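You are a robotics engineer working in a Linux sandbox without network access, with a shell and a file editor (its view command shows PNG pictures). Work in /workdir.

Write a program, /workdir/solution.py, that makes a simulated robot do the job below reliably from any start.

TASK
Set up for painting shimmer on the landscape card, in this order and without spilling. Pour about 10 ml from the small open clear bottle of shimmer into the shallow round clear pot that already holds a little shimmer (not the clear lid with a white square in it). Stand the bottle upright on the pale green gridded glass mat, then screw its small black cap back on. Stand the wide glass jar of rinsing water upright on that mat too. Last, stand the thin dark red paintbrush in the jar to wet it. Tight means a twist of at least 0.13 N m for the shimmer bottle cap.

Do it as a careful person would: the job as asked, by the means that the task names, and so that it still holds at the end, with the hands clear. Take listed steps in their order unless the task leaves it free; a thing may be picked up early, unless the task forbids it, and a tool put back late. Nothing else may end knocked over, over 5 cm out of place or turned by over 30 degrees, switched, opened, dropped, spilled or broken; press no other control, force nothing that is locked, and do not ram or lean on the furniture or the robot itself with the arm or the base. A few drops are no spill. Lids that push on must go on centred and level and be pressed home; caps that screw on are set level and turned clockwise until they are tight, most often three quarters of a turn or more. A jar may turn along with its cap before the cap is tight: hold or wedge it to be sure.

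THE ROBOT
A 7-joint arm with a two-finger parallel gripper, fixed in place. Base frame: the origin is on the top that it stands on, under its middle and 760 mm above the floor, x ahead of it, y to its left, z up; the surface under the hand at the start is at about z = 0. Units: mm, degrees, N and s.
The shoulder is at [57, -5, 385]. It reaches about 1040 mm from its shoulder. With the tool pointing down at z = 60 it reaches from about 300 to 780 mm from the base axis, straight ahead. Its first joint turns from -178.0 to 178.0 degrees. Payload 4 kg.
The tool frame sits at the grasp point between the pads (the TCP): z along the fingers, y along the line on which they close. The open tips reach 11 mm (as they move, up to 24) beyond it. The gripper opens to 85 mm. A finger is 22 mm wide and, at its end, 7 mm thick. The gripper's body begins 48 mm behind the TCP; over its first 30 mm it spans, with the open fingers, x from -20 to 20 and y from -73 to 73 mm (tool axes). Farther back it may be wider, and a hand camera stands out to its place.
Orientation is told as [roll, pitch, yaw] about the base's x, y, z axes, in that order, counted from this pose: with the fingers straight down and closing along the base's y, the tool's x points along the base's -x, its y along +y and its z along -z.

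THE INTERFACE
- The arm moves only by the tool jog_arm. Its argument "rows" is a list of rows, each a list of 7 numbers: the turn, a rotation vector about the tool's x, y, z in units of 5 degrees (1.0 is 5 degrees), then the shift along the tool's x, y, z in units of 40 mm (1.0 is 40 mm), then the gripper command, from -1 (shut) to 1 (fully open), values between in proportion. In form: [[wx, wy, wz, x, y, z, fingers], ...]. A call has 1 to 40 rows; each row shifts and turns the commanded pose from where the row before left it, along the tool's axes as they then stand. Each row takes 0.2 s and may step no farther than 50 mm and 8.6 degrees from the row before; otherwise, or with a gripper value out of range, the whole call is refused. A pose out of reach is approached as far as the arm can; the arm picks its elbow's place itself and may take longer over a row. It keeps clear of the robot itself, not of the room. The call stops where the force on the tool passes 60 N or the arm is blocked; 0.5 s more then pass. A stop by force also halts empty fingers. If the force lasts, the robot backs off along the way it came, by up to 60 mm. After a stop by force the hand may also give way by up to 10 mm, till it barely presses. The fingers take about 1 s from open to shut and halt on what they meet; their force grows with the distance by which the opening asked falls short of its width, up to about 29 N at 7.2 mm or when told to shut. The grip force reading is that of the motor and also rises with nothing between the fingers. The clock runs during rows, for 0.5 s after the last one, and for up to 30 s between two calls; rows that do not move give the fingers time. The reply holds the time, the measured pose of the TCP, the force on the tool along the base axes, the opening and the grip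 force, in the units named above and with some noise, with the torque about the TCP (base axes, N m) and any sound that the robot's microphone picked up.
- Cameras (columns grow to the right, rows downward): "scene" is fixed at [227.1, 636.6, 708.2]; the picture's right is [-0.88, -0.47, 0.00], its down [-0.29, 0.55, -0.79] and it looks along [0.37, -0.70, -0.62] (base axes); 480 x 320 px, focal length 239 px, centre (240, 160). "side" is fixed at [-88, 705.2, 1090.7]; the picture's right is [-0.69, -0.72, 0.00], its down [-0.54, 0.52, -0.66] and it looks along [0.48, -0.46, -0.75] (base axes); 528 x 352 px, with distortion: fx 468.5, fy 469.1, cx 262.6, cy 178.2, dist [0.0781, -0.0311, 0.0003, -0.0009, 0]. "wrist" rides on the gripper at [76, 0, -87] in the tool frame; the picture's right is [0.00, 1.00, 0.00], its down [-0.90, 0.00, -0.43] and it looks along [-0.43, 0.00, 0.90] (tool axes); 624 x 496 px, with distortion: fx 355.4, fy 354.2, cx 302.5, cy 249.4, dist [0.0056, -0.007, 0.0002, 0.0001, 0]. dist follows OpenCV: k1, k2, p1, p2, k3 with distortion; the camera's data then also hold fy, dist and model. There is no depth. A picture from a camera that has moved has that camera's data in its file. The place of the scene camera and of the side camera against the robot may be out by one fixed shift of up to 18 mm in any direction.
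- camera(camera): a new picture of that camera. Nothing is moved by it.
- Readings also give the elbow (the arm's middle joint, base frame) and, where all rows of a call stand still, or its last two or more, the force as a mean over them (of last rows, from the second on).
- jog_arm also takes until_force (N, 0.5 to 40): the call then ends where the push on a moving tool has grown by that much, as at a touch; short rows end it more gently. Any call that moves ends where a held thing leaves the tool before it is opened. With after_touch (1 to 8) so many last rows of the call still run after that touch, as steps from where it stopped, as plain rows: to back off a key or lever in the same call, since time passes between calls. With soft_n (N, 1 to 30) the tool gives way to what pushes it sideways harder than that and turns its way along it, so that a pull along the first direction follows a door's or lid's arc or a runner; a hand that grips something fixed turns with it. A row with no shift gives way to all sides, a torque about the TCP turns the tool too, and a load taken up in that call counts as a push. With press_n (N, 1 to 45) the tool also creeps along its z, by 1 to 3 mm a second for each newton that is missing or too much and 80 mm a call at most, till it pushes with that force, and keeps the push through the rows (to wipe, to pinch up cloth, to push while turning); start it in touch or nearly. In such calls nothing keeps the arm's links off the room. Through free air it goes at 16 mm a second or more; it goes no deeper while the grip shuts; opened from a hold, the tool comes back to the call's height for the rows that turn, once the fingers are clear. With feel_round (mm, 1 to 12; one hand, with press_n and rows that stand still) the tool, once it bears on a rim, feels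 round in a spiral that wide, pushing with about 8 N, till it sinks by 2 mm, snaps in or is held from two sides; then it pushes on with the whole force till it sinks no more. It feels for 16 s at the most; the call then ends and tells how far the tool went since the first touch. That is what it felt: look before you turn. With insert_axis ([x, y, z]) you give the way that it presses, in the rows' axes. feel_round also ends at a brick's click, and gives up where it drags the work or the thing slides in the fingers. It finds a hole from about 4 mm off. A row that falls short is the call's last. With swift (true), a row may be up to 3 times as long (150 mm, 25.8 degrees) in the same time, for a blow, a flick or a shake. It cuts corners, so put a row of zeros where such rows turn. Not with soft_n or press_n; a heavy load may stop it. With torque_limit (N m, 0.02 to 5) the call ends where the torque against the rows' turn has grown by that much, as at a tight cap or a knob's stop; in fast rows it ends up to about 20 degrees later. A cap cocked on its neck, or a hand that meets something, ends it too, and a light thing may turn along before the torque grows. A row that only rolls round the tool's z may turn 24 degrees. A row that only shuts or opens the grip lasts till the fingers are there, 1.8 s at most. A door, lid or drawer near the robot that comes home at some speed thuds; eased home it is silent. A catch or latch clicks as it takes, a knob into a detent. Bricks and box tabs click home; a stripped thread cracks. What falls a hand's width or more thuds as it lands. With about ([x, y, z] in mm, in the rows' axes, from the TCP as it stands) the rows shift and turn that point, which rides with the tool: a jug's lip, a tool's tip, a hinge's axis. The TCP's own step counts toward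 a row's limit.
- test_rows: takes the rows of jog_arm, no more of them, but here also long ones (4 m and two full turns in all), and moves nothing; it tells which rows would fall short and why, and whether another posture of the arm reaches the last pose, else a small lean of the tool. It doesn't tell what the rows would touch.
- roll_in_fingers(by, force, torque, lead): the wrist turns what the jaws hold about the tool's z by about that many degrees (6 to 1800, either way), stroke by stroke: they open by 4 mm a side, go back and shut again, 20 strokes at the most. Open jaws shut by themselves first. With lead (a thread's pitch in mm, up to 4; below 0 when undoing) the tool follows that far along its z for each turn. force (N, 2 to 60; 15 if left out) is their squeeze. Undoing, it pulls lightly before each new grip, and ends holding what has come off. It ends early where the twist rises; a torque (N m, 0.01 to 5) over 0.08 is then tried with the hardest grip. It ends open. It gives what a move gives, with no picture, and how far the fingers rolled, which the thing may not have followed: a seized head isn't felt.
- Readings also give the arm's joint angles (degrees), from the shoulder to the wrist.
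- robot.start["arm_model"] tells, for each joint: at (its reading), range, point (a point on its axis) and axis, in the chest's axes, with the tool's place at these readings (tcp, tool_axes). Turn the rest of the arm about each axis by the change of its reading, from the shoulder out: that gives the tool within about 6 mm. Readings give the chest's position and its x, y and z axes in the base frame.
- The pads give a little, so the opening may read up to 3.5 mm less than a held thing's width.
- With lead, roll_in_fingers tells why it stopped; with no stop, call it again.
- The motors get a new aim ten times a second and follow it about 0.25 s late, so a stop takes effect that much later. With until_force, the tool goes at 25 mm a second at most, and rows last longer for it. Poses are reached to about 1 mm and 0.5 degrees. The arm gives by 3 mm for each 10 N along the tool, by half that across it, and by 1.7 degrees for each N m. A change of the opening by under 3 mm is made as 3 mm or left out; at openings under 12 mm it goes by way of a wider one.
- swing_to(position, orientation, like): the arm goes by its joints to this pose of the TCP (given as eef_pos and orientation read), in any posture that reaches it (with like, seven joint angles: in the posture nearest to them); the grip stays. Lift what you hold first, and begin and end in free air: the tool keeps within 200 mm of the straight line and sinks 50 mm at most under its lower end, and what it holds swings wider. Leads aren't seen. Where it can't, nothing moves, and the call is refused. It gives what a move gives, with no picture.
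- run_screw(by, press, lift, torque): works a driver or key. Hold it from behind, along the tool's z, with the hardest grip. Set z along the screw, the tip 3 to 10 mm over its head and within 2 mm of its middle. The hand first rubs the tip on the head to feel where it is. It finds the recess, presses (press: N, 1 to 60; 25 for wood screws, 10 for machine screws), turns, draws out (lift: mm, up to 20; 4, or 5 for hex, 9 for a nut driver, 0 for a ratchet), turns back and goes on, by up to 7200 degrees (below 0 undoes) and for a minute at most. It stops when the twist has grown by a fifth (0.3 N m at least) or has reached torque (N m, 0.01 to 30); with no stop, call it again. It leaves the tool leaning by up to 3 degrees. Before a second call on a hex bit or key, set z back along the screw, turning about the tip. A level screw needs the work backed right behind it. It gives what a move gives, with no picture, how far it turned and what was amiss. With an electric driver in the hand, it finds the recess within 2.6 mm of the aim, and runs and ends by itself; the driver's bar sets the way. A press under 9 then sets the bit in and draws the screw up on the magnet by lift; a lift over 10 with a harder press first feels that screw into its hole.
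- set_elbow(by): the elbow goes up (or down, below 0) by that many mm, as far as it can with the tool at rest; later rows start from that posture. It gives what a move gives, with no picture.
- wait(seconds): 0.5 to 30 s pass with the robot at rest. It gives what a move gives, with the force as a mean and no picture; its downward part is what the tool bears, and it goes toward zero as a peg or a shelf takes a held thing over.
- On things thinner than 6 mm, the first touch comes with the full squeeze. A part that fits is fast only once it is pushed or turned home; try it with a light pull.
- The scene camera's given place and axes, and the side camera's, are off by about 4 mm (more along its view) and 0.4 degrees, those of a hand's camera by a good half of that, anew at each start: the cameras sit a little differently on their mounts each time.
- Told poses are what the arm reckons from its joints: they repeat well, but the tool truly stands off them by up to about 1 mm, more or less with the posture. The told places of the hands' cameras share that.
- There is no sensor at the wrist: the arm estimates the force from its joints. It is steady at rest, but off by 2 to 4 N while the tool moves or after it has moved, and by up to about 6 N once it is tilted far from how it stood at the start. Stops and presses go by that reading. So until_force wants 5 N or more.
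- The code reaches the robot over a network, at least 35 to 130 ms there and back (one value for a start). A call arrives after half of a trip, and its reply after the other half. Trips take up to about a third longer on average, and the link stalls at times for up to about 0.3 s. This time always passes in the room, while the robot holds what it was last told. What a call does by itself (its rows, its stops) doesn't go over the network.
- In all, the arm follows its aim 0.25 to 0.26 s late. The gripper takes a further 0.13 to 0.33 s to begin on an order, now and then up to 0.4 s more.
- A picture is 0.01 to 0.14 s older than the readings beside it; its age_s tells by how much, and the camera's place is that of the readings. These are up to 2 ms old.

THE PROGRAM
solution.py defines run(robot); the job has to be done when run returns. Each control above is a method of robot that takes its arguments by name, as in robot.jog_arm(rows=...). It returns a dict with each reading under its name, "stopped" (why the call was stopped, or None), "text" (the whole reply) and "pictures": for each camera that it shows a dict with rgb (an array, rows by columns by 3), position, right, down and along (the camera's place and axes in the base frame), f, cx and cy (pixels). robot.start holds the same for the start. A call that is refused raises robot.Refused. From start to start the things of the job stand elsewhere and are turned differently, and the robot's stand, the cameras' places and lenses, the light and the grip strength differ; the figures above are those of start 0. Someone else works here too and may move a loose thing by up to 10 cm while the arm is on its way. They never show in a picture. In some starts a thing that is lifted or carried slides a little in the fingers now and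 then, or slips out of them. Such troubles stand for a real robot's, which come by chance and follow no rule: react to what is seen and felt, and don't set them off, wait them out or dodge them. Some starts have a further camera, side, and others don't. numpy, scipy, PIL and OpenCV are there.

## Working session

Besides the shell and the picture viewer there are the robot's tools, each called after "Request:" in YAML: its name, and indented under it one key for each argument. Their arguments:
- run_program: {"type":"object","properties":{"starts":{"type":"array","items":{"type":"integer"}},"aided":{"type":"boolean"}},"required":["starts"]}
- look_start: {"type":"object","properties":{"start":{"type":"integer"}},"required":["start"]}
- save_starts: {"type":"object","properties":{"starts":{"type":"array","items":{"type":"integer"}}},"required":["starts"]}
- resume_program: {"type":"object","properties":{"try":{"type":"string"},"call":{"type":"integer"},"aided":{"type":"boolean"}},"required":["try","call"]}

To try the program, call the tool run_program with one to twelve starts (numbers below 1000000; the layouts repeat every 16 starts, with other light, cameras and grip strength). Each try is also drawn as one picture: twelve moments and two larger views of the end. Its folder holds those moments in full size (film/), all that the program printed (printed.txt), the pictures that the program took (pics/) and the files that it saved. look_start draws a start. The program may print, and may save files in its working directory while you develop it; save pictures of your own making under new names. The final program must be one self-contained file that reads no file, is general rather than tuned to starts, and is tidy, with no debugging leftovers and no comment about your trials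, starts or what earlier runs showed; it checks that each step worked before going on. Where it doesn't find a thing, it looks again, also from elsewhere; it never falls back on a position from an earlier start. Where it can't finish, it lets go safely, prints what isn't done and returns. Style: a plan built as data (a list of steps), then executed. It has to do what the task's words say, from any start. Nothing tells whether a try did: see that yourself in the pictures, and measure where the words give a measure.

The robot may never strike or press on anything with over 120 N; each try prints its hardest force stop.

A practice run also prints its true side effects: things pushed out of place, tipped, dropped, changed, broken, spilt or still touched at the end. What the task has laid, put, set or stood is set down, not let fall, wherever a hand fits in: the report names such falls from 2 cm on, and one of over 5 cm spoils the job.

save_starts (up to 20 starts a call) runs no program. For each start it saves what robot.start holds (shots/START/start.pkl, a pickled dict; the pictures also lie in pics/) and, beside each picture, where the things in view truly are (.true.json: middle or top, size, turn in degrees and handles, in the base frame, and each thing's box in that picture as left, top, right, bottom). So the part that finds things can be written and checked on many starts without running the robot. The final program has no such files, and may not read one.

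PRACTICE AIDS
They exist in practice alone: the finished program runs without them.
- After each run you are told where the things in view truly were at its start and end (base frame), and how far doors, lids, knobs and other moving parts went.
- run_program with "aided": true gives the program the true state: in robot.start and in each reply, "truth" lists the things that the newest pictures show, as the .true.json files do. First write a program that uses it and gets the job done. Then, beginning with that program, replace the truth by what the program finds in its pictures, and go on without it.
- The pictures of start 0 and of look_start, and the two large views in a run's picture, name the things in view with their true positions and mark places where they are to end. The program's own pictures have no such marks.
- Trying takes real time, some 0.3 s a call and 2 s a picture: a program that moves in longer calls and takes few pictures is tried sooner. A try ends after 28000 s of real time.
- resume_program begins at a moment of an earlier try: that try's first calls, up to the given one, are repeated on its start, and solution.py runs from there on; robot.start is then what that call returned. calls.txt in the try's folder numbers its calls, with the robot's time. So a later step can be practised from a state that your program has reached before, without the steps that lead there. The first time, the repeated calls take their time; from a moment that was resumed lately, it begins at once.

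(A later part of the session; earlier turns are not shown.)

```bash
cat /tmp/bash_jobs.1000/b31ab5d3cf9b/stdout | tail -50; cat /tmp/bash_jobs.1000/b31ab5d3cf9b/stderr | tail -20; cd /workdir; wc -l src/*.py; cat t_plan.py
```

```text
4 bottle 16s lift 20 corner 0 short 0 sw7 | cap 1s lift 20 corner 0 short 70 sw8 | jar 65s lift 36 corner 0 short 0 sw12
5 bottle 12s lift 20 corner 0 short 0 sw3 | cap 1s lift 20 corner 0 short 140 sw1 | jar 33s lift 55 corner 160 short 0 sw10
6 bottle 11s lift 20 corner 0 short 0 sw1 | cap 2s lift 20 corner 0 short 70 sw0 | jar 11s lift 20 corner 160 short 140 sw6
7 bottle 2s lift 20 corner 0 short 0 sw4 | cap 1s lift 20 corner 0 short 140 sw15 | jar 1s lift 20 corner 0 short 0 sw20
8 bottle 5s lift 20 corner 0 short 0 sw1 | cap 1s lift 20 corner 0 short 140 sw5 | jar 66s lift 36 corner 0 short 0 sw0 | brush 1s lift 20 corner 0 short 70 sw7
9 bottle 1s lift 20 corner 0 short 0 sw7 | cap 0s lift 20 corner 0 short 140 sw0 | jar 41s lift 36 corner 0 short 0 sw12 | brush 1s lift 20 corner 0 short 70 sw0
10 bottle 11s lift 20 corner 160 short 0 sw1 | cap 1s lift 20 corner 160 short 140 sw8 | jar 1s lift 20 corner 0 short 0 sw10 | brush 1s lift 20 corner 0 short 70 sw2
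11 bottle 14s lift 20 corner 80 short 0 sw1 | cap 1s lift 20 corner 0 short 140 sw2 | jar 79s lift 55 corner 160 short 0 sw0 | brush 1s lift 20 corner 0 short 70 sw1
12 bottle 7s lift 36 corner 0 short 0 sw16 | cap 1s lift 20 corner 0 short 70 sw0 | jar 1s lift 20 corner 80 short 0 sw12 | brush 1s lift 20 corner 0 short 70 sw5
13 bottle 1s lift 20 corner 80 short 0 sw14 | cap 0s lift 20 corner 0 short 140 sw0 | jar 20s lift 36 corner 0 short 0 sw17 | brush 33s lift 36 corner 160 short 70 sw0
14 bottle 115s lift 36 corner 0 short 0 sw0 | cap 1s lift 20 corner 0 short 140 sw14 | jar 1s lift 20 corner 0 short 0 sw0 | brush 0s lift 20 corner 0 short 70 sw6
15 bottle 17s lift 20 corner 0 short 0 sw3 | cap 1s lift 20 corner 0 short 140 sw19 | jar 1s lift 20 corner 0 short 0 sw0 | brush 1s lift 20 corner 0 short 70 sw0

real	9m41.025s
user	9m46.236s
sys	0m3.639s
   11 src/0_head.py
  331 src/a_geometry.py
  189 src/b_shots.py
  134 src/c_desk.py
  102 src/d_pilot.py
  226 src/e_spot.py
  314 src/f_job.py
  297 src/g_steps.py
 1604 total
from aided import *
np.set_printoptions(precision=0,suppress=True,linewidth=200)
def fix(J):
    for t,lk in zip(J.pilot.things,(BOTTLE,CAP,POT,JAR,None)): t.looks=lk
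    J.pilot.refused=[]; J.arm.chain.limits[0,1]=112; J.level_wanted=24.; return J
for k in range(4,16):
  out=[]
  for st,name,grips,op,goals in (('survey','bottle',functools.partial(side_grips,height=32,leans=(55,45,63)),65,lambda:J.pours()),('stand_bottle','cap',cap_grips,50,lambda:J.cap_places()),('stand_bottle','jar',functools.partial(side_grips,height=53,leans=(35,20,48,60)),85,lambda:J.stands(J.jar,J.jar.foot)),('stand_jar','brush',brush_grips,22,lambda:J.dips())):
    f=f'runs/021_start{k}/state_{st}.pkl'
    if not os.path.exists(f): continue
    J=fix(restore(f)); t=getattr(J,name); t0=time.time()
    try:
        g,w=Job.plan_grip(J,t,grips(t,J.desk.base),op,goals); hand=t.pose@g
        way,goal=next(J.errands(t,hand,np.linalg.inv(g),goals()))
        out.append(f"{name} {time.time()-t0:.0f}s lift {way[0][2,3]-hand[2,3]:.0f} corner {apart(way[1][:3,3],hand[:3,3]):.0f} short {apart(way[3][:3,3],way[4][:3,3]):.0f} sw{len(w[1])}")
    except Trouble as e: out.append(f'{name} {time.time()-t0:.0f}s FAIL')
  print(k,' | '.join(out))
```

```bash
cd /workdir; cat src/f_job.py
```

```text
# ---------------------------------------------------------------- handling

STANDOFF = 85.0
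LIFTS = (20.0, 36.0, 55.0, 90.0, 130.0)
STRAY = 130.0


def side_grips(thing, base, height, leans):
    """Leaning grips round an upright thing, from the robot's side first. A grip is a heading and a pose in the thing's frame."""
    outward = heading_of(thing.foot - base)
    choices = sorted(itertools.product(range(-120, 121, 10), enumerate(leans)), key=lambda c: abs(c[0]) + 25 * c[1][0])
    return [(outward + swing, hand_pose(height * UP, 0.0, lean)) for swing, (_, lean) in choices]


def cap_grips(cap, base):
    """Grips from above; the last ones lean inwards, for a cap close to the robot."""
    outward, point = heading_of(cap.foot - base), (fingertip(2 * cap.radius) + 2.5) * UP
    return ([(outward + swing, hand_pose(point, 0.0)) for swing in (0, 180, 60, -60, 120, -120)]
            + [(outward + swing, hand_pose(point + 0.12 * abs(lean) * UP, 0.0, lean))
               for swing, lean in ((180, 8), (0, -8), (180, 15), (0, -15))])


def brush_grips(brush, base):
    """Grips from above on the handle; the last ones lean inwards, for a brush close to the robot."""
    sideways = along(heading_of(brush.foot - base) + 90 - brush.heading)
    return [(brush.heading, frame([reach - brush.length / 2, 0, 0], turn(lean * sideways))
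             @ hand_pose((fingertip(20) - brush.radius + 3) * UP, 0.0))
            for lean in (0, 5, 9) for reach in (118, 130, 108)]


class Bench:
    """The robot at the desk: it looks for things, takes them up and sets them down.

    A goal is a list of poses that a held thing is to go through. `grasp` is the held thing's pose in the tool frame.
    """

    def __init__(self, robot):
        self.robot, self.arm = robot, Arm(robot)
        self.bottle = Round("shimmer bottle", BOTTLE_RADIUS, 74.0, BOTTLE, ((51.5, BOTTLE_RADIUS), (61.5, 9.2)))
        self.cap = Round("cap", 13.0, 14.0, CAP)
        self.pot = Round("shimmer pot", 33.0, 19.0, POT)
        self.jar = Round("rinsing jar", 35.0, 74.0, JAR)
        self.brush = Brush("red paintbrush", 2.5, 178.0)
        self.pilot = Pilot(self.arm, [self.bottle, self.cap, self.pot, self.jar, self.brush])
        self.mount, self.desk = np.eye(4), None
        self.held, self.grasp, self.opening = None, None, 85.0

    # Looking

    def shoot(self):
        shot = Shot(self.robot.camera(camera="wrist")["pictures"]["wrist"], self.arm.pose, self.arm.gap)
        shot.camera = shot.told @ self.mount
        return shot

    def views(self, sights):
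        """Pictures along those of the lines of sight (target, azimuth, slant, distance) that the hand can take."""
        return [self.shoot() for sight in sights if self.pilot.visit(viewing_poses(*sight))]

    def sweep(self, mat, offset=0.0):
        """Pictures of the mat and of the desk all round it."""
        bearing = self.pilot.bearing + offset
        over = [(mat.centre, bearing + swing, slant, distance) for swing, slant, distance in ((-110, 20, 400), (0, 15, 300), (110, 20, 400))]
        around = [(mat.centre + 380 * along(azimuth), azimuth, 28, 480) for azimuth in bearing + np.arange(135, -181, -45)]
        return self.views(over + [sight for sight in around if apart(sight[0], self.arm.chain.foot) > 200])

    def survey(self):
        """Finds the mat and the things of the job, and maps what else stands on the desk."""
        base = self.arm.chain.foot
        shots = [Shot(picture, *((self.arm.pose, self.arm.gap) if name == "wrist" else ()))
                 for name, picture in self.robot.start["pictures"].items() if name != "wrist" or self.arm.reading is self.robot.start]
        mat = find_mat(shots, base, 900) or find_mat(
            self.views([(base + 520 * along(bearing), bearing, 15, 520) for bearing in (0, 35, 70, -35)]), base, 900)
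        if mat:
            self.arm.chain.lane = at_height(mat.centre - base, 0.0)
            shots = self.sweep(mat)
            self.mount = camera_mount(shots)
            for shot in shots:
                shot.camera = shot.told @ self.mount
            mat = find_mat(shots, mat.centre, 400)
        if not mat:
            raise Setback("the mat is not in sight")
        self.desk = Desk(shots, mat, base)
        for thing in self.pilot.things:
            self.spot(thing, shots, mat.centre, 600)
        self.chart(shots)
        self.pilot.desk = self.desk

    def chart(self, shots):
        for shot in shots:
            self.desk.add(shot, [thing for thing in self.pilot.things if thing.foot is not None])
        self.desk.carve()

    def spot(self, thing, shots, around, reach):
        """Tells whether pictures show a thing within reach of a point, and notes where."""
        if isinstance(thing, Round):
            found = find_round(shots, thing.looks, self.desk, around, reach)
            if found is not None:
                thing.foot = found
        else:
            found = find_brush(shots, self.desk, around, reach, self.desk.mat.floor(around) + thing.radius)
            if found is not None:
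                thing.foot, thing.heading = at_height(found[0], self.desk.mat.floor(found[0])), found[1]
        return found is not None

    def close_views(self, thing, distances=(250, 330)):
        """Two slanting pictures of a tall thing, or a steep one of a low thing, from where the arm gets to easily."""
        target, tall = thing.foot + thing.radius * UP, isinstance(thing, Round) and thing.height > 50
        inward = heading_of(thing.foot - self.desk.mat.centre) if self.desk.mat.inside(thing.foot) < -20 else self.pilot.bearing
        shots, taken = [], []
        for direct, distance in ((True, distances[0]), *((False, distance) for distance in distances)):
            for swing in (-50, 50, -25, 25, 0, -90, 90):
                if len(shots) <= tall and all(abs(swing - other) > 40 for other in taken):
                    if self.pilot.visit(viewing_poses(target, inward + swing, 38 if tall else 18, distance), direct):
                        shots.append(self.shoot())
                        taken.append(swing)
        return shots

    def searches(self, thing):
        """Ever wider searches, each as its pictures and the circle that they cover."""
        if thing.foot is not None:
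            last, bearing = thing.foot, heading_of(thing.foot - self.desk.base)
            for swings, distance in (((-70, 70), 330), ((-130, 0, 130), 400)):
                yield self.views([(last, bearing + swing, 22, distance) for swing in swings]), last, 2 * STRAY
        for offset in (22, -11):
            yield self.sweep(self.desk.mat, offset), self.desk.mat.centre, 600

    def find(self, thing):
        """Looks closely at a thing, unless that has just been done; searches for it if it is not where it was."""
        searches = self.searches(thing)
        for _ in range(8):
            if thing.shots is None and thing.foot is not None:
                last, shots = thing.foot, self.close_views(thing)
                if self.spot(thing, shots, last, 30):
                    thing.shots = shots
                    if self.desk.mat.inside(thing.foot) < 0:
                        self.chart(shots)
                elif self.spot(thing, shots, last, STRAY):
                    continue
            if thing.shots is not None:
                return
            if not any(self.spot(thing, *search) for search in searches):
                break
        raise Trouble(f"the {thing.name} is not in sight")

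    # Taking hold

    def errands(self, thing, start, grasp, goals, lifts=LIFTS):
        """Ways to carry a thing to each goal that is clear, the lowest first.

        A way is two lists of tool poses: from the lift to above the goal, and those of the goal.
        """
        load, gap, first = placed(grasp, thing.shell()), 2 * thing.radius, shifted(start, LIFTS[0] * UP)

        def passable(*stops):
            return self.pilot.passable([first, *route(stops[0], stops, 20)], gap, 2.5 * MARGIN, thing, load)

        def via(corner, above, short):
            """From a corner on to `short` of the goal, and only there up to its height."""
            near = shifted(above, short * along(heading_of(corner[:3, 3] - above[:3, 3])))
            return [corner, shifted(near, (corner[2, 3] - near[2, 3]) * UP), near, above]

        goals = ([pose @ np.linalg.inv(grasp) for pose in goal] for goal in goals)
        goals = [goal for goal in goals if self.pilot.clearance(route(goal[0], goal), gap, thing).min() >= MARGIN][:12]
        for lift in lifts if goals else ():
            lifted = shifted(start, lift * UP)
            corners = [lifted] + [shifted(lifted, far * along(h)) for far in (80, 160) for h in range(0, 360, 30)]
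            corners = [corner for corner in corners if passable(first, lifted, corner)]
            for goal in goals:
                above = raised(goal[0], lifted[2, 3])
                corners.sort(key=lambda c: 1.05 * apart(c[:3, 3], start[:3, 3]) + apart(c[:3, 3], above[:3, 3]))
                ways = (via(corner, above, short) for corner in corners for short in (0, 70, 140))
                way = passable(above) and next((way for way in ways if passable(way[1]) and passable(*way)), None)
                if way:
                    yield [lifted, *way], goal

    def plan_grip(self, thing, grips, opening, goals):
        """The first grip that serves one of the goals, by preference with room round it and a low carry; and the way to it."""
        chain = self.arm.chain
        for need, lifts in ((3 * MARGIN, LIFTS[:1]), (MARGIN, LIFTS[:1]), (MARGIN, LIFTS[1:]), (0.0, LIFTS)):
            for thing.heading, grip in grips:
                hand = thing.pose @ grip
                approach = route(backed(hand, STANDOFF), [hand], 12)
                if self.pilot.clearance(approach, opening, thing).min() < need or not len(chain.postures(hand)):
                    continue
                paths = [np.concatenate([approach[3::3], route(hand, way + goal)])
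                         for way, goal in itertools.islice(self.errands(thing, hand, np.linalg.inv(grip), goals(), lifts), 12)]
                way = paths and self.pilot.way(backed(hand, STANDOFF),
                                               lambda q: np.max([chain.follow(q, path, ROOM)[1] for path in paths], 0))
                if way:
                    return grip, way
        raise Trouble(f"there is no safe grip on the {thing.name}")

    def reach_for(self, thing, grips, opening, goals):
        """Brings the open fingers round a thing, with a last look on the way."""
        self.find(thing)
        grip, way = self.plan_grip(thing, grips(thing, self.desk.base), opening, goals)
        self.pilot.take(way)
        thing.shots, heading = None, thing.heading
        if not self.spot(thing, [self.shoot()], thing.foot, 8) or abs(wrap(thing.heading - heading)) > 10:
            raise Setback(f"the {thing.name} is no longer in its place")
        self.opening, hand = opening, thing.pose @ grip
        self.arm.grip(opening)
        self.arm.move(backed(hand, 25))
        if self.arm.jog(route(self.arm.aim, [hand], 5), until_force=10):
            raise Setback(f"the fingers met something at the {thing.name}")

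    def shut_on(self, thing):
        self.arm.grip(0)
        self.held, self.grasp = thing, np.linalg.inv(self.arm.pose) @ thing.pose
        self.grasp[1, 3] = 0.0
        self.check_hold()

    @property
    def holding(self):
        return self.held is not None and -3.5 < self.arm.gap - 2 * self.held.radius < 2 and self.arm.reading["grip_force"] > 4

    def check_hold(self):
        if not self.holding:
            raise Setback(f"the {self.held.name} is not in the fingers")

    # Carrying and setting down

    def tool_for(self, pose):
        """The tool pose that puts the held thing at this pose."""
        return pose @ np.linalg.inv(self.grasp)

    def carry(self, goals):
        """Carries the held thing to above the start of a goal that the arm can work through; gives that goal."""
        start, best = self.arm.pose, (-5.0, None, None)
        for count, (way, goal) in enumerate(self.errands(self.held, start, self.grasp, goals)):
            room = self.arm.chain.follow(self.arm.joints[None], route(start, way + goal), -5)[1][0]
            best = max(best, (room, way, goal), key=lambda option: option[0])
            if best[0] > 1.5 * ROOM - count:
                break
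        _, way, goal = best
        if way is None:
            raise Setback(f"there is no safe way for the {self.held.name}")
        self.arm.move(way[0], step=6)
        self.check_hold()
        self.arm.move(*way[1:], step=12, swivel=4)
        self.check_hold()
        return [pose @ self.grasp for pose in goal]

    def bring(self, goals, target):
        """Carries the held thing to the start of a goal, and makes sure from there that its target has stayed put."""
        for _ in range(3):
            goal, last = self.carry(goals()), target.foot
            self.arm.move(self.tool_for(goal[0]), step=8)
            shots = [self.shoot()]
            if self.spot(target, shots, last, 6):
                target.foot = (target.foot + last) / 2
                return goal
            target.shots = None
            if not self.spot(target, shots, last, STRAY):
                break
        raise Setback(f"the {target.name} is no longer in its place")

    def places(self, thing, near):
        """Free spots on the mat for a round thing, the best first."""
        desk = self.desk
        cells = desk.grid[desk.inside > thing.radius + 10] + MAT_TOP * UP
        busy = ndimage.binary_closing(ndimage.binary_opening(desk.covered & (desk.inside > 0), disc(2)), disc(4))
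        others = [other for other in self.pilot.things if other is not thing and other.foot is not None]
        slack = np.min([desk.lookup(CELL * ndimage.distance_transform_edt(~busy), cells),
                        *(other.distance(cells) - 6 for other in others)], 0) - thing.radius
        merit = np.minimum(slack, 30) + np.minimum(desk.mat.inside(cells) - thing.radius, 25) - apart(cells, near) / 25
        merit -= np.maximum(np.abs(apart(cells, desk.base) - 500) - 100, 0) / 4
        for other in others:
            if other is not self.pot:
                merit -= np.maximum(thing.radius + 105 - apart(cells, other.foot), 0)
        merit[slack < 4] = -np.inf
        for _ in range(5):
            if np.isfinite(merit.max()):
                best = cells[merit.argmax()]
                merit[apart(cells, best) < 50] = -np.inf
                yield best

    def stands(self, thing, near):
        """Goals that stand a thing on the mat, turning it as little as will do."""
        for place in self.places(thing, near):
            for swing in (0, 40, -40, 90, -90):
                pose = frame(place, turn((thing.heading + swing) * UP))
                yield [shifted(pose, 15 * UP), pose]

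    def set_down(self, goals):
        """Carries the held thing to a goal, lowers it until it touches, and lets go."""
        thing, pose = self.held, self.carry(goals)[-1]
        if not self.arm.feel(self.tool_for(shifted(pose, -14 * UP))):
            raise Setback(f"the {thing.name} did not meet the surface")
        self.check_hold()
        self.let_go()

    def let_go(self):
        """Opens the fingers and draws them back, noting where to look for what they held."""
        if self.held is not None:
            place = (self.arm.pose @ self.grasp)[:3, 3]
            self.held.foot, self.held = at_height(place, self.desk.mat.floor(place)), None
        self.arm.grip(self.opening)
        self.arm.move(backed(self.arm.pose, STANDOFF), step=15)
        self.arm.grip(85)
        self.opening = 85.0

    def recover(self):
        """Gets the hand empty and clear after a setback, putting back what it still holds."""
        self.arm.wait(1)
        self.arm.aim = self.arm.pose
        if self.holding:
            try:
                return self.set_down([[shifted(self.held.pose, 15 * UP), self.held.pose]])
            except Setback:
                if self.holding:
                    self.arm.feel(shifted(self.arm.pose, -self.arm.pose[2, 3] * UP))
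        if self.arm.pose[2, 3] < CRUISE - 20 or self.arm.opening < 85:
            self.let_go()
```

```bash
cd /workdir; cat src/g_steps.py; cat aided.py
```

```text
# ---------------------------------------------------------------- the job

DOSE, SHORTFALL, SETTLING = 10.0, 1.8, 20.0
LEVEL_PER_ML = 1000 / (np.pi * BORE ** 2)
CAP_SEAT, THREAD_SINK, CAP_GRIP = 66.0, 3.0, 25.5


def tilt_for(level):
    """The tilt at which the bottle keeps back shimmer up to this level."""
    return float(np.interp(level, [8.0, 16.0, 22.5, 33.3, 52.0], [98.0, 90.2, 86.0, 80.0, 68.5]))


def pouring_pose(bottle, pot, heading, tilt):
    """The bottle tilted towards a heading, just clear of the pot: upright it is beside it, and then its lip comes over it."""
    pose = frame(pot.foot - np.interp(tilt, [0, 55], [66, 6]) * along(heading), turn(heading * UP) @ turn([0, tilt, 0]))
    pose = pose @ frame([-bottle.radius_at(bottle.height), 0, -bottle.height])
    shell = placed(pose, bottle.shell())
    under = pot.foot[2] + np.interp(apart(shell, pot.foot) - pot.radius, [8, 20], [pot.height, 4])
    return shifted(pose, (np.max(under - shell[:, 2]) + 11) * UP)


def brush_pose(brush, jar, heading, lean, tip):
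    """The brush with its bristles at `tip` (ahead, up) from the jar's foot, leaning towards the heading."""
    pose = frame(jar.foot + tip[0] * along(heading) + tip[1] * UP, turn(heading * UP) @ turn([0, lean - 90, 0]))
    return pose @ frame([brush.length / 2, 0, 0])


class Job(Bench):
    """The steps of the task, and the checks that tell whether each is done."""

    def __init__(self, robot):
        super().__init__(robot)
        self.level = self.level_wanted = self.level_aimed = None
        self.cap_seated = self.cap_tight = self.brush_dipped = False

    def surveyed(self):
        return self.pilot.desk is not None

    def on_mat(self, thing):
        self.find(thing)
        return self.desk.mat.inside(thing.foot) > thing.radius

    # The shimmer

    def dose_poured(self):
        """Reads the level in the bottle, and tells whether it has gone down by the dose since it was first read."""
        self.find(self.bottle)
        self.level = liquid_level(self.bottle.shots, self.bottle.foot)
        if self.level is None:
            self.level = liquid_level(self.close_views(self.bottle, (200, 290)), self.bottle.foot)
        if self.level is None:
            raise Trouble("the level of the shimmer cannot be seen")
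        if self.level_wanted is None:
            self.level_wanted = self.level - DOSE * LEVEL_PER_ML
        self.note("level", self.level, "poured", DOSE - (self.level - self.level_wanted) / LEVEL_PER_ML)
        return self.level - self.level_wanted < SHORTFALL * LEVEL_PER_ML

    def pours(self):
        outward, last = heading_of(self.pot.foot - self.desk.base), tilt_for(self.level_wanted) + 3
        for heading in sorted(outward + np.arange(-150, 151, 30), key=lambda h: abs(wrap(h - self.bottle.heading))):
            yield [pouring_pose(self.bottle, self.pot, heading, tilt) for tilt in (0, 30, 55, 70, last)]

    def take_bottle(self, goals):
        self.reach_for(self.bottle, functools.partial(side_grips, height=32, leans=(55, 45, 63)), 65, goals)
        self.shut_on(self.bottle)

    def pour(self):
        """Tilts the bottle to where it keeps back just what is to stay in it, lets it run, and stands it down again."""
        bottle, pot, arm = self.bottle, self.pot, self.arm
        self.find(pot)
        self.take_bottle(self.pours)
        heading = heading_of(self.bring(self.pours, pot)[0][:3, 0])

        def tilt_to(last, swivel):
            now = np.degrees(np.arccos(min(1.0, (arm.pose @ self.grasp)[2, 2])))
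            tilts = np.linspace(now, last, int(abs(last - now) / swivel) + 2)[1:]
            arm.move(*(self.tool_for(pouring_pose(bottle, pot, heading, tilt)) for tilt in tilts))
            self.check_hold()

        missed = 0.0 if self.level_aimed is None else self.level - self.level_aimed
        try:
            tilt_to(tilt_for(self.level) - 6, 3.5)
            tilt_to(tilt_for(self.level_wanted - missed / 2), 0.6)
            self.note("tilt", tilt_for(self.level_wanted - missed / 2), np.degrees(np.arccos((arm.pose @ self.grasp)[2, 2])))
            arm.wait(SETTLING)
            self.level_aimed = self.level_wanted - missed / 2
        finally:
            if self.holding:
                tilt_to(0.0, 3.5)
        self.check_hold()
        bottle.heading = heading
        self.set_down(self.stands(bottle, pot.foot))

    def bottle_on_mat(self):
        return self.on_mat(self.bottle)

    def stand_bottle(self):
        self.take_bottle(lambda: self.stands(self.bottle, self.bottle.foot))
        self.set_down(self.stands(self.bottle, self.bottle.foot))

    # The cap

    def cap_places(self):
        for swing in (0, 60, -60, 120, -120, 180):
            over = frame(self.bottle.foot + (self.bottle.height + 16) * UP, turn((self.cap.heading + swing) * UP))
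            yield [over @ frame([-28, 0, 0]), over]

    def regauge_cap(self, shot):
        """Corrects the grasp by what a picture shows of the cap in the fingers."""
        self.grasp = self.grasp @ frame([cap_slide(shot, self.arm.pose @ self.grasp), 0, 0])

    def seat_cap(self):
        """Lowers the cap over the neck. If it lands on the rim, lifts it and tries the likeliest place that is left."""
        bottle, cap, arm = self.bottle, self.cap, self.arm
        self.find(bottle)
        self.reach_for(cap, cap_grips, 50, self.cap_places)
        self.shut_on(cap)
        level = self.bring(self.cap_places, bottle)[0][:3, :3]
        rim = bottle.foot[2] + bottle.height
        spots = lattice(bottle.foot, 6, 0.25, rim + 10)
        odds = np.exp(-apart(spots, bottle.foot) ** 2 / 2) + 0.03 * np.exp(-apart(spots, bottle.foot) ** 2 / 8)
        for _ in range(24):
            hover = self.tool_for(frame(spots.reshape(-1, 3)[blurred(odds, 3).argmax()], level))
            arm.move(raised(arm.aim, hover[2, 3]), hover, step=6)
            arm.feel(shifted(hover, -28 * UP))
            self.check_hold()
            shot, landed = self.shoot(), arm.pose @ self.grasp
            self.note("cap landed", (landed[:3, 3] - bottle.foot).round(1), round(cap_slide(shot, landed), 1))
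            if abs(landed[2, 3] - bottle.foot[2] - CAP_SEAT) < 2.5 and abs(cap_slide(shot, landed)) < 1.8:
                self.regauge_cap(shot)
                cap.foot, self.held, self.cap_seated = (arm.pose @ self.grasp)[:3, 3], None, True
                return arm.grip(45)
            if landed[2, 3] < rim - 17:
                break
            self.grasp = self.grasp @ frame((rim - landed[2, 3]) * UP)
            self.regauge_cap(shot)
            odds *= 1 - 0.95 * np.exp(-apart(spots, (arm.pose @ self.grasp)[:3, 3]) ** 2 / 1.3)
        bottle.shots = None
        arm.move(shifted(arm.aim, 28 * UP), step=6)
        raise Setback("the cap did not go over the neck")

    def screw_cap(self):
        """Runs the cap down its thread, while bearing on the bottle so that it stays still, and then tightens it."""
        bottle, cap, arm = self.bottle, self.cap, self.arm
        bottle.shots, self.opening = None, 45.0
        for strokes in (2, 1):
            arm.grip(45)
            arm.move(hand_pose(at_height(cap.foot, bottle.foot[2] + CAP_SEAT + CAP_GRIP), heading_of(arm.aim[:3, 0])), step=15)
            arm.wind_up()
            shot, heading = self.shoot(), heading_of(arm.aim[:3, 0])
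            self.note("cap off", cap_slide(shot, frame(cap.foot, turn(heading * UP))))
            cap.foot = cap.foot + np.clip(cap_slide(shot, frame(cap.foot, turn(heading * UP))), -3, 3) * along(heading)
            arm.move(hand_pose(at_height(cap.foot, arm.aim[2, 3]), heading))
            arm.grip(0)
            if not -3.5 < arm.gap - 2 * cap.radius < 1:
                raise Setback("the cap does not sit level on the bottle")
            for _ in range(strokes):
                arm.press(12, 150)
            arm.ease()
            cap.foot = at_height(arm.pose[:3, 3], bottle.foot[2] + CAP_SEAT - THREAD_SINK)
        arm.grip(45)
        arm.move(shifted(arm.aim, 22 * UP), step=10)
        arm.wind_up()
        tight = self.tighten_cap()
        self.opening = arm.opening
        self.let_go()
        if not tight:
            raise Setback("the cap is not tight yet")
        bottle.foot, cap.foot = at_height(cap.foot, bottle.foot[2]), None
        bottle.height, self.cap_tight = CAP_SEAT - THREAD_SINK + cap.height, True

    def tighten_cap(self):
        """Twists the cap's top under the fingertips, pressing so hard that the mat holds the bottle until it is tight.

        Tells whether it came to that: the cap is down, and the bottle turns along.
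        """
        arm, tight = self.arm, False
        arm.grip(STANCE)
        touched = arm.feel(shifted(arm.aim, -18 * UP))
        self.note("cap top", arm.pose[2, 3] - self.bottle.foot[2], arm.gap)
        if touched and abs(arm.pose[2, 3] - fingertip(0) - self.cap.foot[2] - self.cap.height) < 2.2:
            arm.press(20)
            arm.press(44)
            arm.press(44, 40, 4)
            shots = [self.shoot()]
            while not tight and len(shots) < 4:
                arm.press(44, 40, 4)
                shots.append(self.shoot())
                tight = turned_along(*shots[-2:], at_height(arm.pose[:3, 3], self.bottle.foot[2]))
                self.note("tight", tight, np.round(DEBUG[-1], 2), arm.gap)
            arm.press(20)
            arm.ease()
        arm.jog(route(arm.aim, [backed(arm.aim, 10)], 5))
        return tight

    def cap_on_neck(self):
        return self.cap_seated

    def bottle_closed(self):
        if self.cap_tight and not self.on_mat(self.bottle):
            raise Trouble("the bottle has left the mat")
        return self.cap_tight

    # The jar and the brush

    def jar_on_mat(self):
        return self.on_mat(self.jar)

    def stand_jar(self):
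        jar = self.jar
        self.reach_for(jar, functools.partial(side_grips, height=53, leans=(35, 20, 48, 60)), 85, lambda: self.stands(jar, jar.foot))
        self.shut_on(jar)
        self.set_down(self.stands(jar, jar.foot))

    def dip(self, heading):
        """Level short of the jar, upright over it, down into it, and leaning on its rim."""
        return [brush_pose(self.brush, self.jar, heading, lean, tip)
                for lean, tip in ((90, (-178, 96)), (14, (-8, 104)), (14, (-8, 30)), (27, (-8, 7)))]

    def dips(self):
        outward = heading_of(self.jar.foot - self.desk.base)
        return [self.dip(outward + swing) for swing in (0, 30, -30, 60, -60, 90, -90, 120, -120)]

    def wet_brush(self):
        brush, jar, arm = self.brush, self.jar, self.arm
        self.find(jar)
        self.reach_for(brush, brush_grips, 22, self.dips)
        arm.feel(shifted(arm.aim, -7 * UP))
        arm.move(shifted(arm.pose, 0.5 * UP))
        self.shut_on(brush)
        _, upright, lowered, leaning = map(self.tool_for, self.dip(heading_of(self.bring(self.dips, jar)[0][:3, 0])))
        arm.move(upright, step=12, swivel=5)
        self.check_hold()
        arm.move(lowered, step=10)
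        arm.move(leaning, step=4, swivel=2)
        arm.grip(22)
        self.opening, self.brush_dipped = 30.0, True
        self.let_go()

    def brush_in_jar(self):
        """Looks for the handle over the jar's rim, from farther off than usual so as to keep clear of it."""
        if not self.brush_dipped:
            return False
        handle = Round("handle of the brush", 95.0, 150.0, foot=self.jar.foot)
        self.pilot.things.append(handle)
        shots = self.close_views(self.jar, (330, 400))
        self.brush_dipped = self.spot(self.jar, shots, self.jar.foot, 30) and leans_in_jar(shots, self.desk, self.jar.foot)
        if not self.brush_dipped:
            self.pilot.things.remove(handle)
        return self.brush_dipped

    def note(self, *a):
        pass


STANCE = 12.0
ATTEMPTS = 5

PLAN = [
    ("look over the desk", Job.survey, Job.surveyed),
    ("pour about 10 ml of shimmer into the pot", Job.pour, Job.dose_poured),
    ("stand the bottle on the mat", Job.stand_bottle, Job.bottle_on_mat),
    ("set the cap on the bottle", Job.seat_cap, Job.cap_on_neck),
    ("screw the cap tight", Job.screw_cap, Job.bottle_closed),
    ("stand the jar on the mat", Job.stand_jar, Job.jar_on_mat),
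    ("stand the brush in the jar", Job.wet_brush, Job.brush_in_jar),
]


def perform(job, action, done):
    """Carries out a step until its check passes, freeing the hand after each setback."""
    for attempt in range(ATTEMPTS + 1):
        try:
            if done(job):
                return
            if attempt < ATTEMPTS:
                action(job)
        except Setback as setback:
            print(f"Setback: {setback}.")
            job.recover()
    raise Trouble(f"it did not work in {ATTEMPTS} attempts")


def run(robot):
    job = Job(robot)
    for number, (name, action, done) in enumerate(PLAN):
        try:
            perform(job, action, done)
        except (Trouble, robot.Refused) as trouble:
            with contextlib.suppress(Trouble, robot.Refused):
                job.recover()
            print(f"Could not {name}: {trouble}.")
            print("Not done:", "; ".join(step[0] for step in PLAN[number:]))
            return
        print(f"Done: {name}.")
"development harness: the real program, with logging; truth (if given) is only printed"
from dev import *
import traceback
NAMES={'shimmer bottle':'shimmer bottle','cap':'shimmer bottle cap','shimmer pot':'clear shimmer pot','rinsing jar':'rinsing jar','red paintbrush':'fine red paintbrush'}
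class Aided(Job):
    tag='s'
    def shoot(self):
        self.robot.tag=self.tag+':'+sys._getframe(1).f_code.co_name.replace('<listcomp>','view'); shot=super().shoot()
        t=self.held and self.robot.now.get(NAMES[self.held.name])
        if t:
            P=self.arm.pose@self.grasp
            c=placed(P,[0,0,getattr(self.held,'height',0)/2]); print('  HELD',self.held.name,((t['centre']-c)@self.arm.pose[:3,:3]).round(1),t['tilt'],round(np.degrees(np.arccos(min(1,P[2,2])))))
        b,c=self.robot.now.get('shimmer bottle'),self.robot.now.get('shimmer bottle cap')
        if b and c and self.tag in('screw_cap',): print('  YAW',b['yaw'],(b['yaw']-c['yaw'])%360)
        return shot
    def note(self,*a): print('  NOTE',*[round(float(x),2) if isinstance(x,float) else x for x in a])
    def find(self,thing):
        old=self.tag; self.tag=old+'/'+thing.name.split()[-1]
        try: return super().find(thing)
        finally: self.tag=old
    def spot(self,thing,shots,around,reach):
        DEBUG.clear(); ok=super().spot(thing,shots,around,reach); t=self.robot.truth.get(NAMES[thing.name])
        sc=sorted([round(float(d[0]*d[1]),2) for d in DEBUG],reverse=True)[:2] if isinstance(thing,Round) else ''
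        print('  SPOT',thing.name.split()[-1],reach,'ok' if ok else 'MISS',sc,(thing.foot-t['centre'])[:2].round(1) if t and thing.foot is not None else '')
        return ok
    def plan_grip(self,thing,*a):
        t0=time.time(); r=super().plan_grip(thing,*a); print('  PLAN',thing.name,round(time.time()-t0),'s'); return r
    def recover(self):
        traceback.print_exc(file=open('trace.txt','a')); dump(self,f'state_setback{self.robot.n}.pkl'); return super().recover()
def dump(J,name):
    r=J.robot; J.robot=J.arm.robot=None
    try: pickle.dump((J.__dict__,r.truth,r.n),open(name,'wb'))
    finally: J.robot=J.arm.robot=r
def restore(path,robot=None,cls=None):
    cls=cls or Aided; d,T,n=pickle.load(open(path,'rb')); J=cls.__new__(cls); J.__dict__.update(d)
    if robot is not None:
        robot.truth={**T,**robot.truth}; robot.n=n; robot.last=J.arm.reading
    J.robot=J.arm.robot=robot; J.T=T
    return J
class Tee:
    def __init__(s,f): s.f=f; s.keep=[]
    def write(s,x):
        s.f.write(x)
        if x.startswith('Setback'): s.keep.append(x[:110])
    def flush(s): pass
def go(robot,cls=Aided,only=None):
    r=Spy(robot); out=sys.stdout; sys.stdout=tee=Tee(open('log.txt','w',buffering=1)); log=tee.keep
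    J=cls(r)
    for label,step,done in PLAN[:only]:
        J.tag={'survey':'s'}.get(step.__name__,step.__name__); t0=time.time()
        try: perform(J,step,done)
        except Exception as e:
            traceback.print_exc(file=open('trace.txt','a')); log.append(f'FAILED {label} #{r.n} {e!r}'); dump(J,'state_failed.pkl'); break
        log.append(f'{step.__name__} #{r.n} {time.time()-t0:.0f}s'); dump(J,f'state_{step.__name__}.pkl')
    print('; '.join(log)); sys.stdout=out; print('; '.join(log))
```

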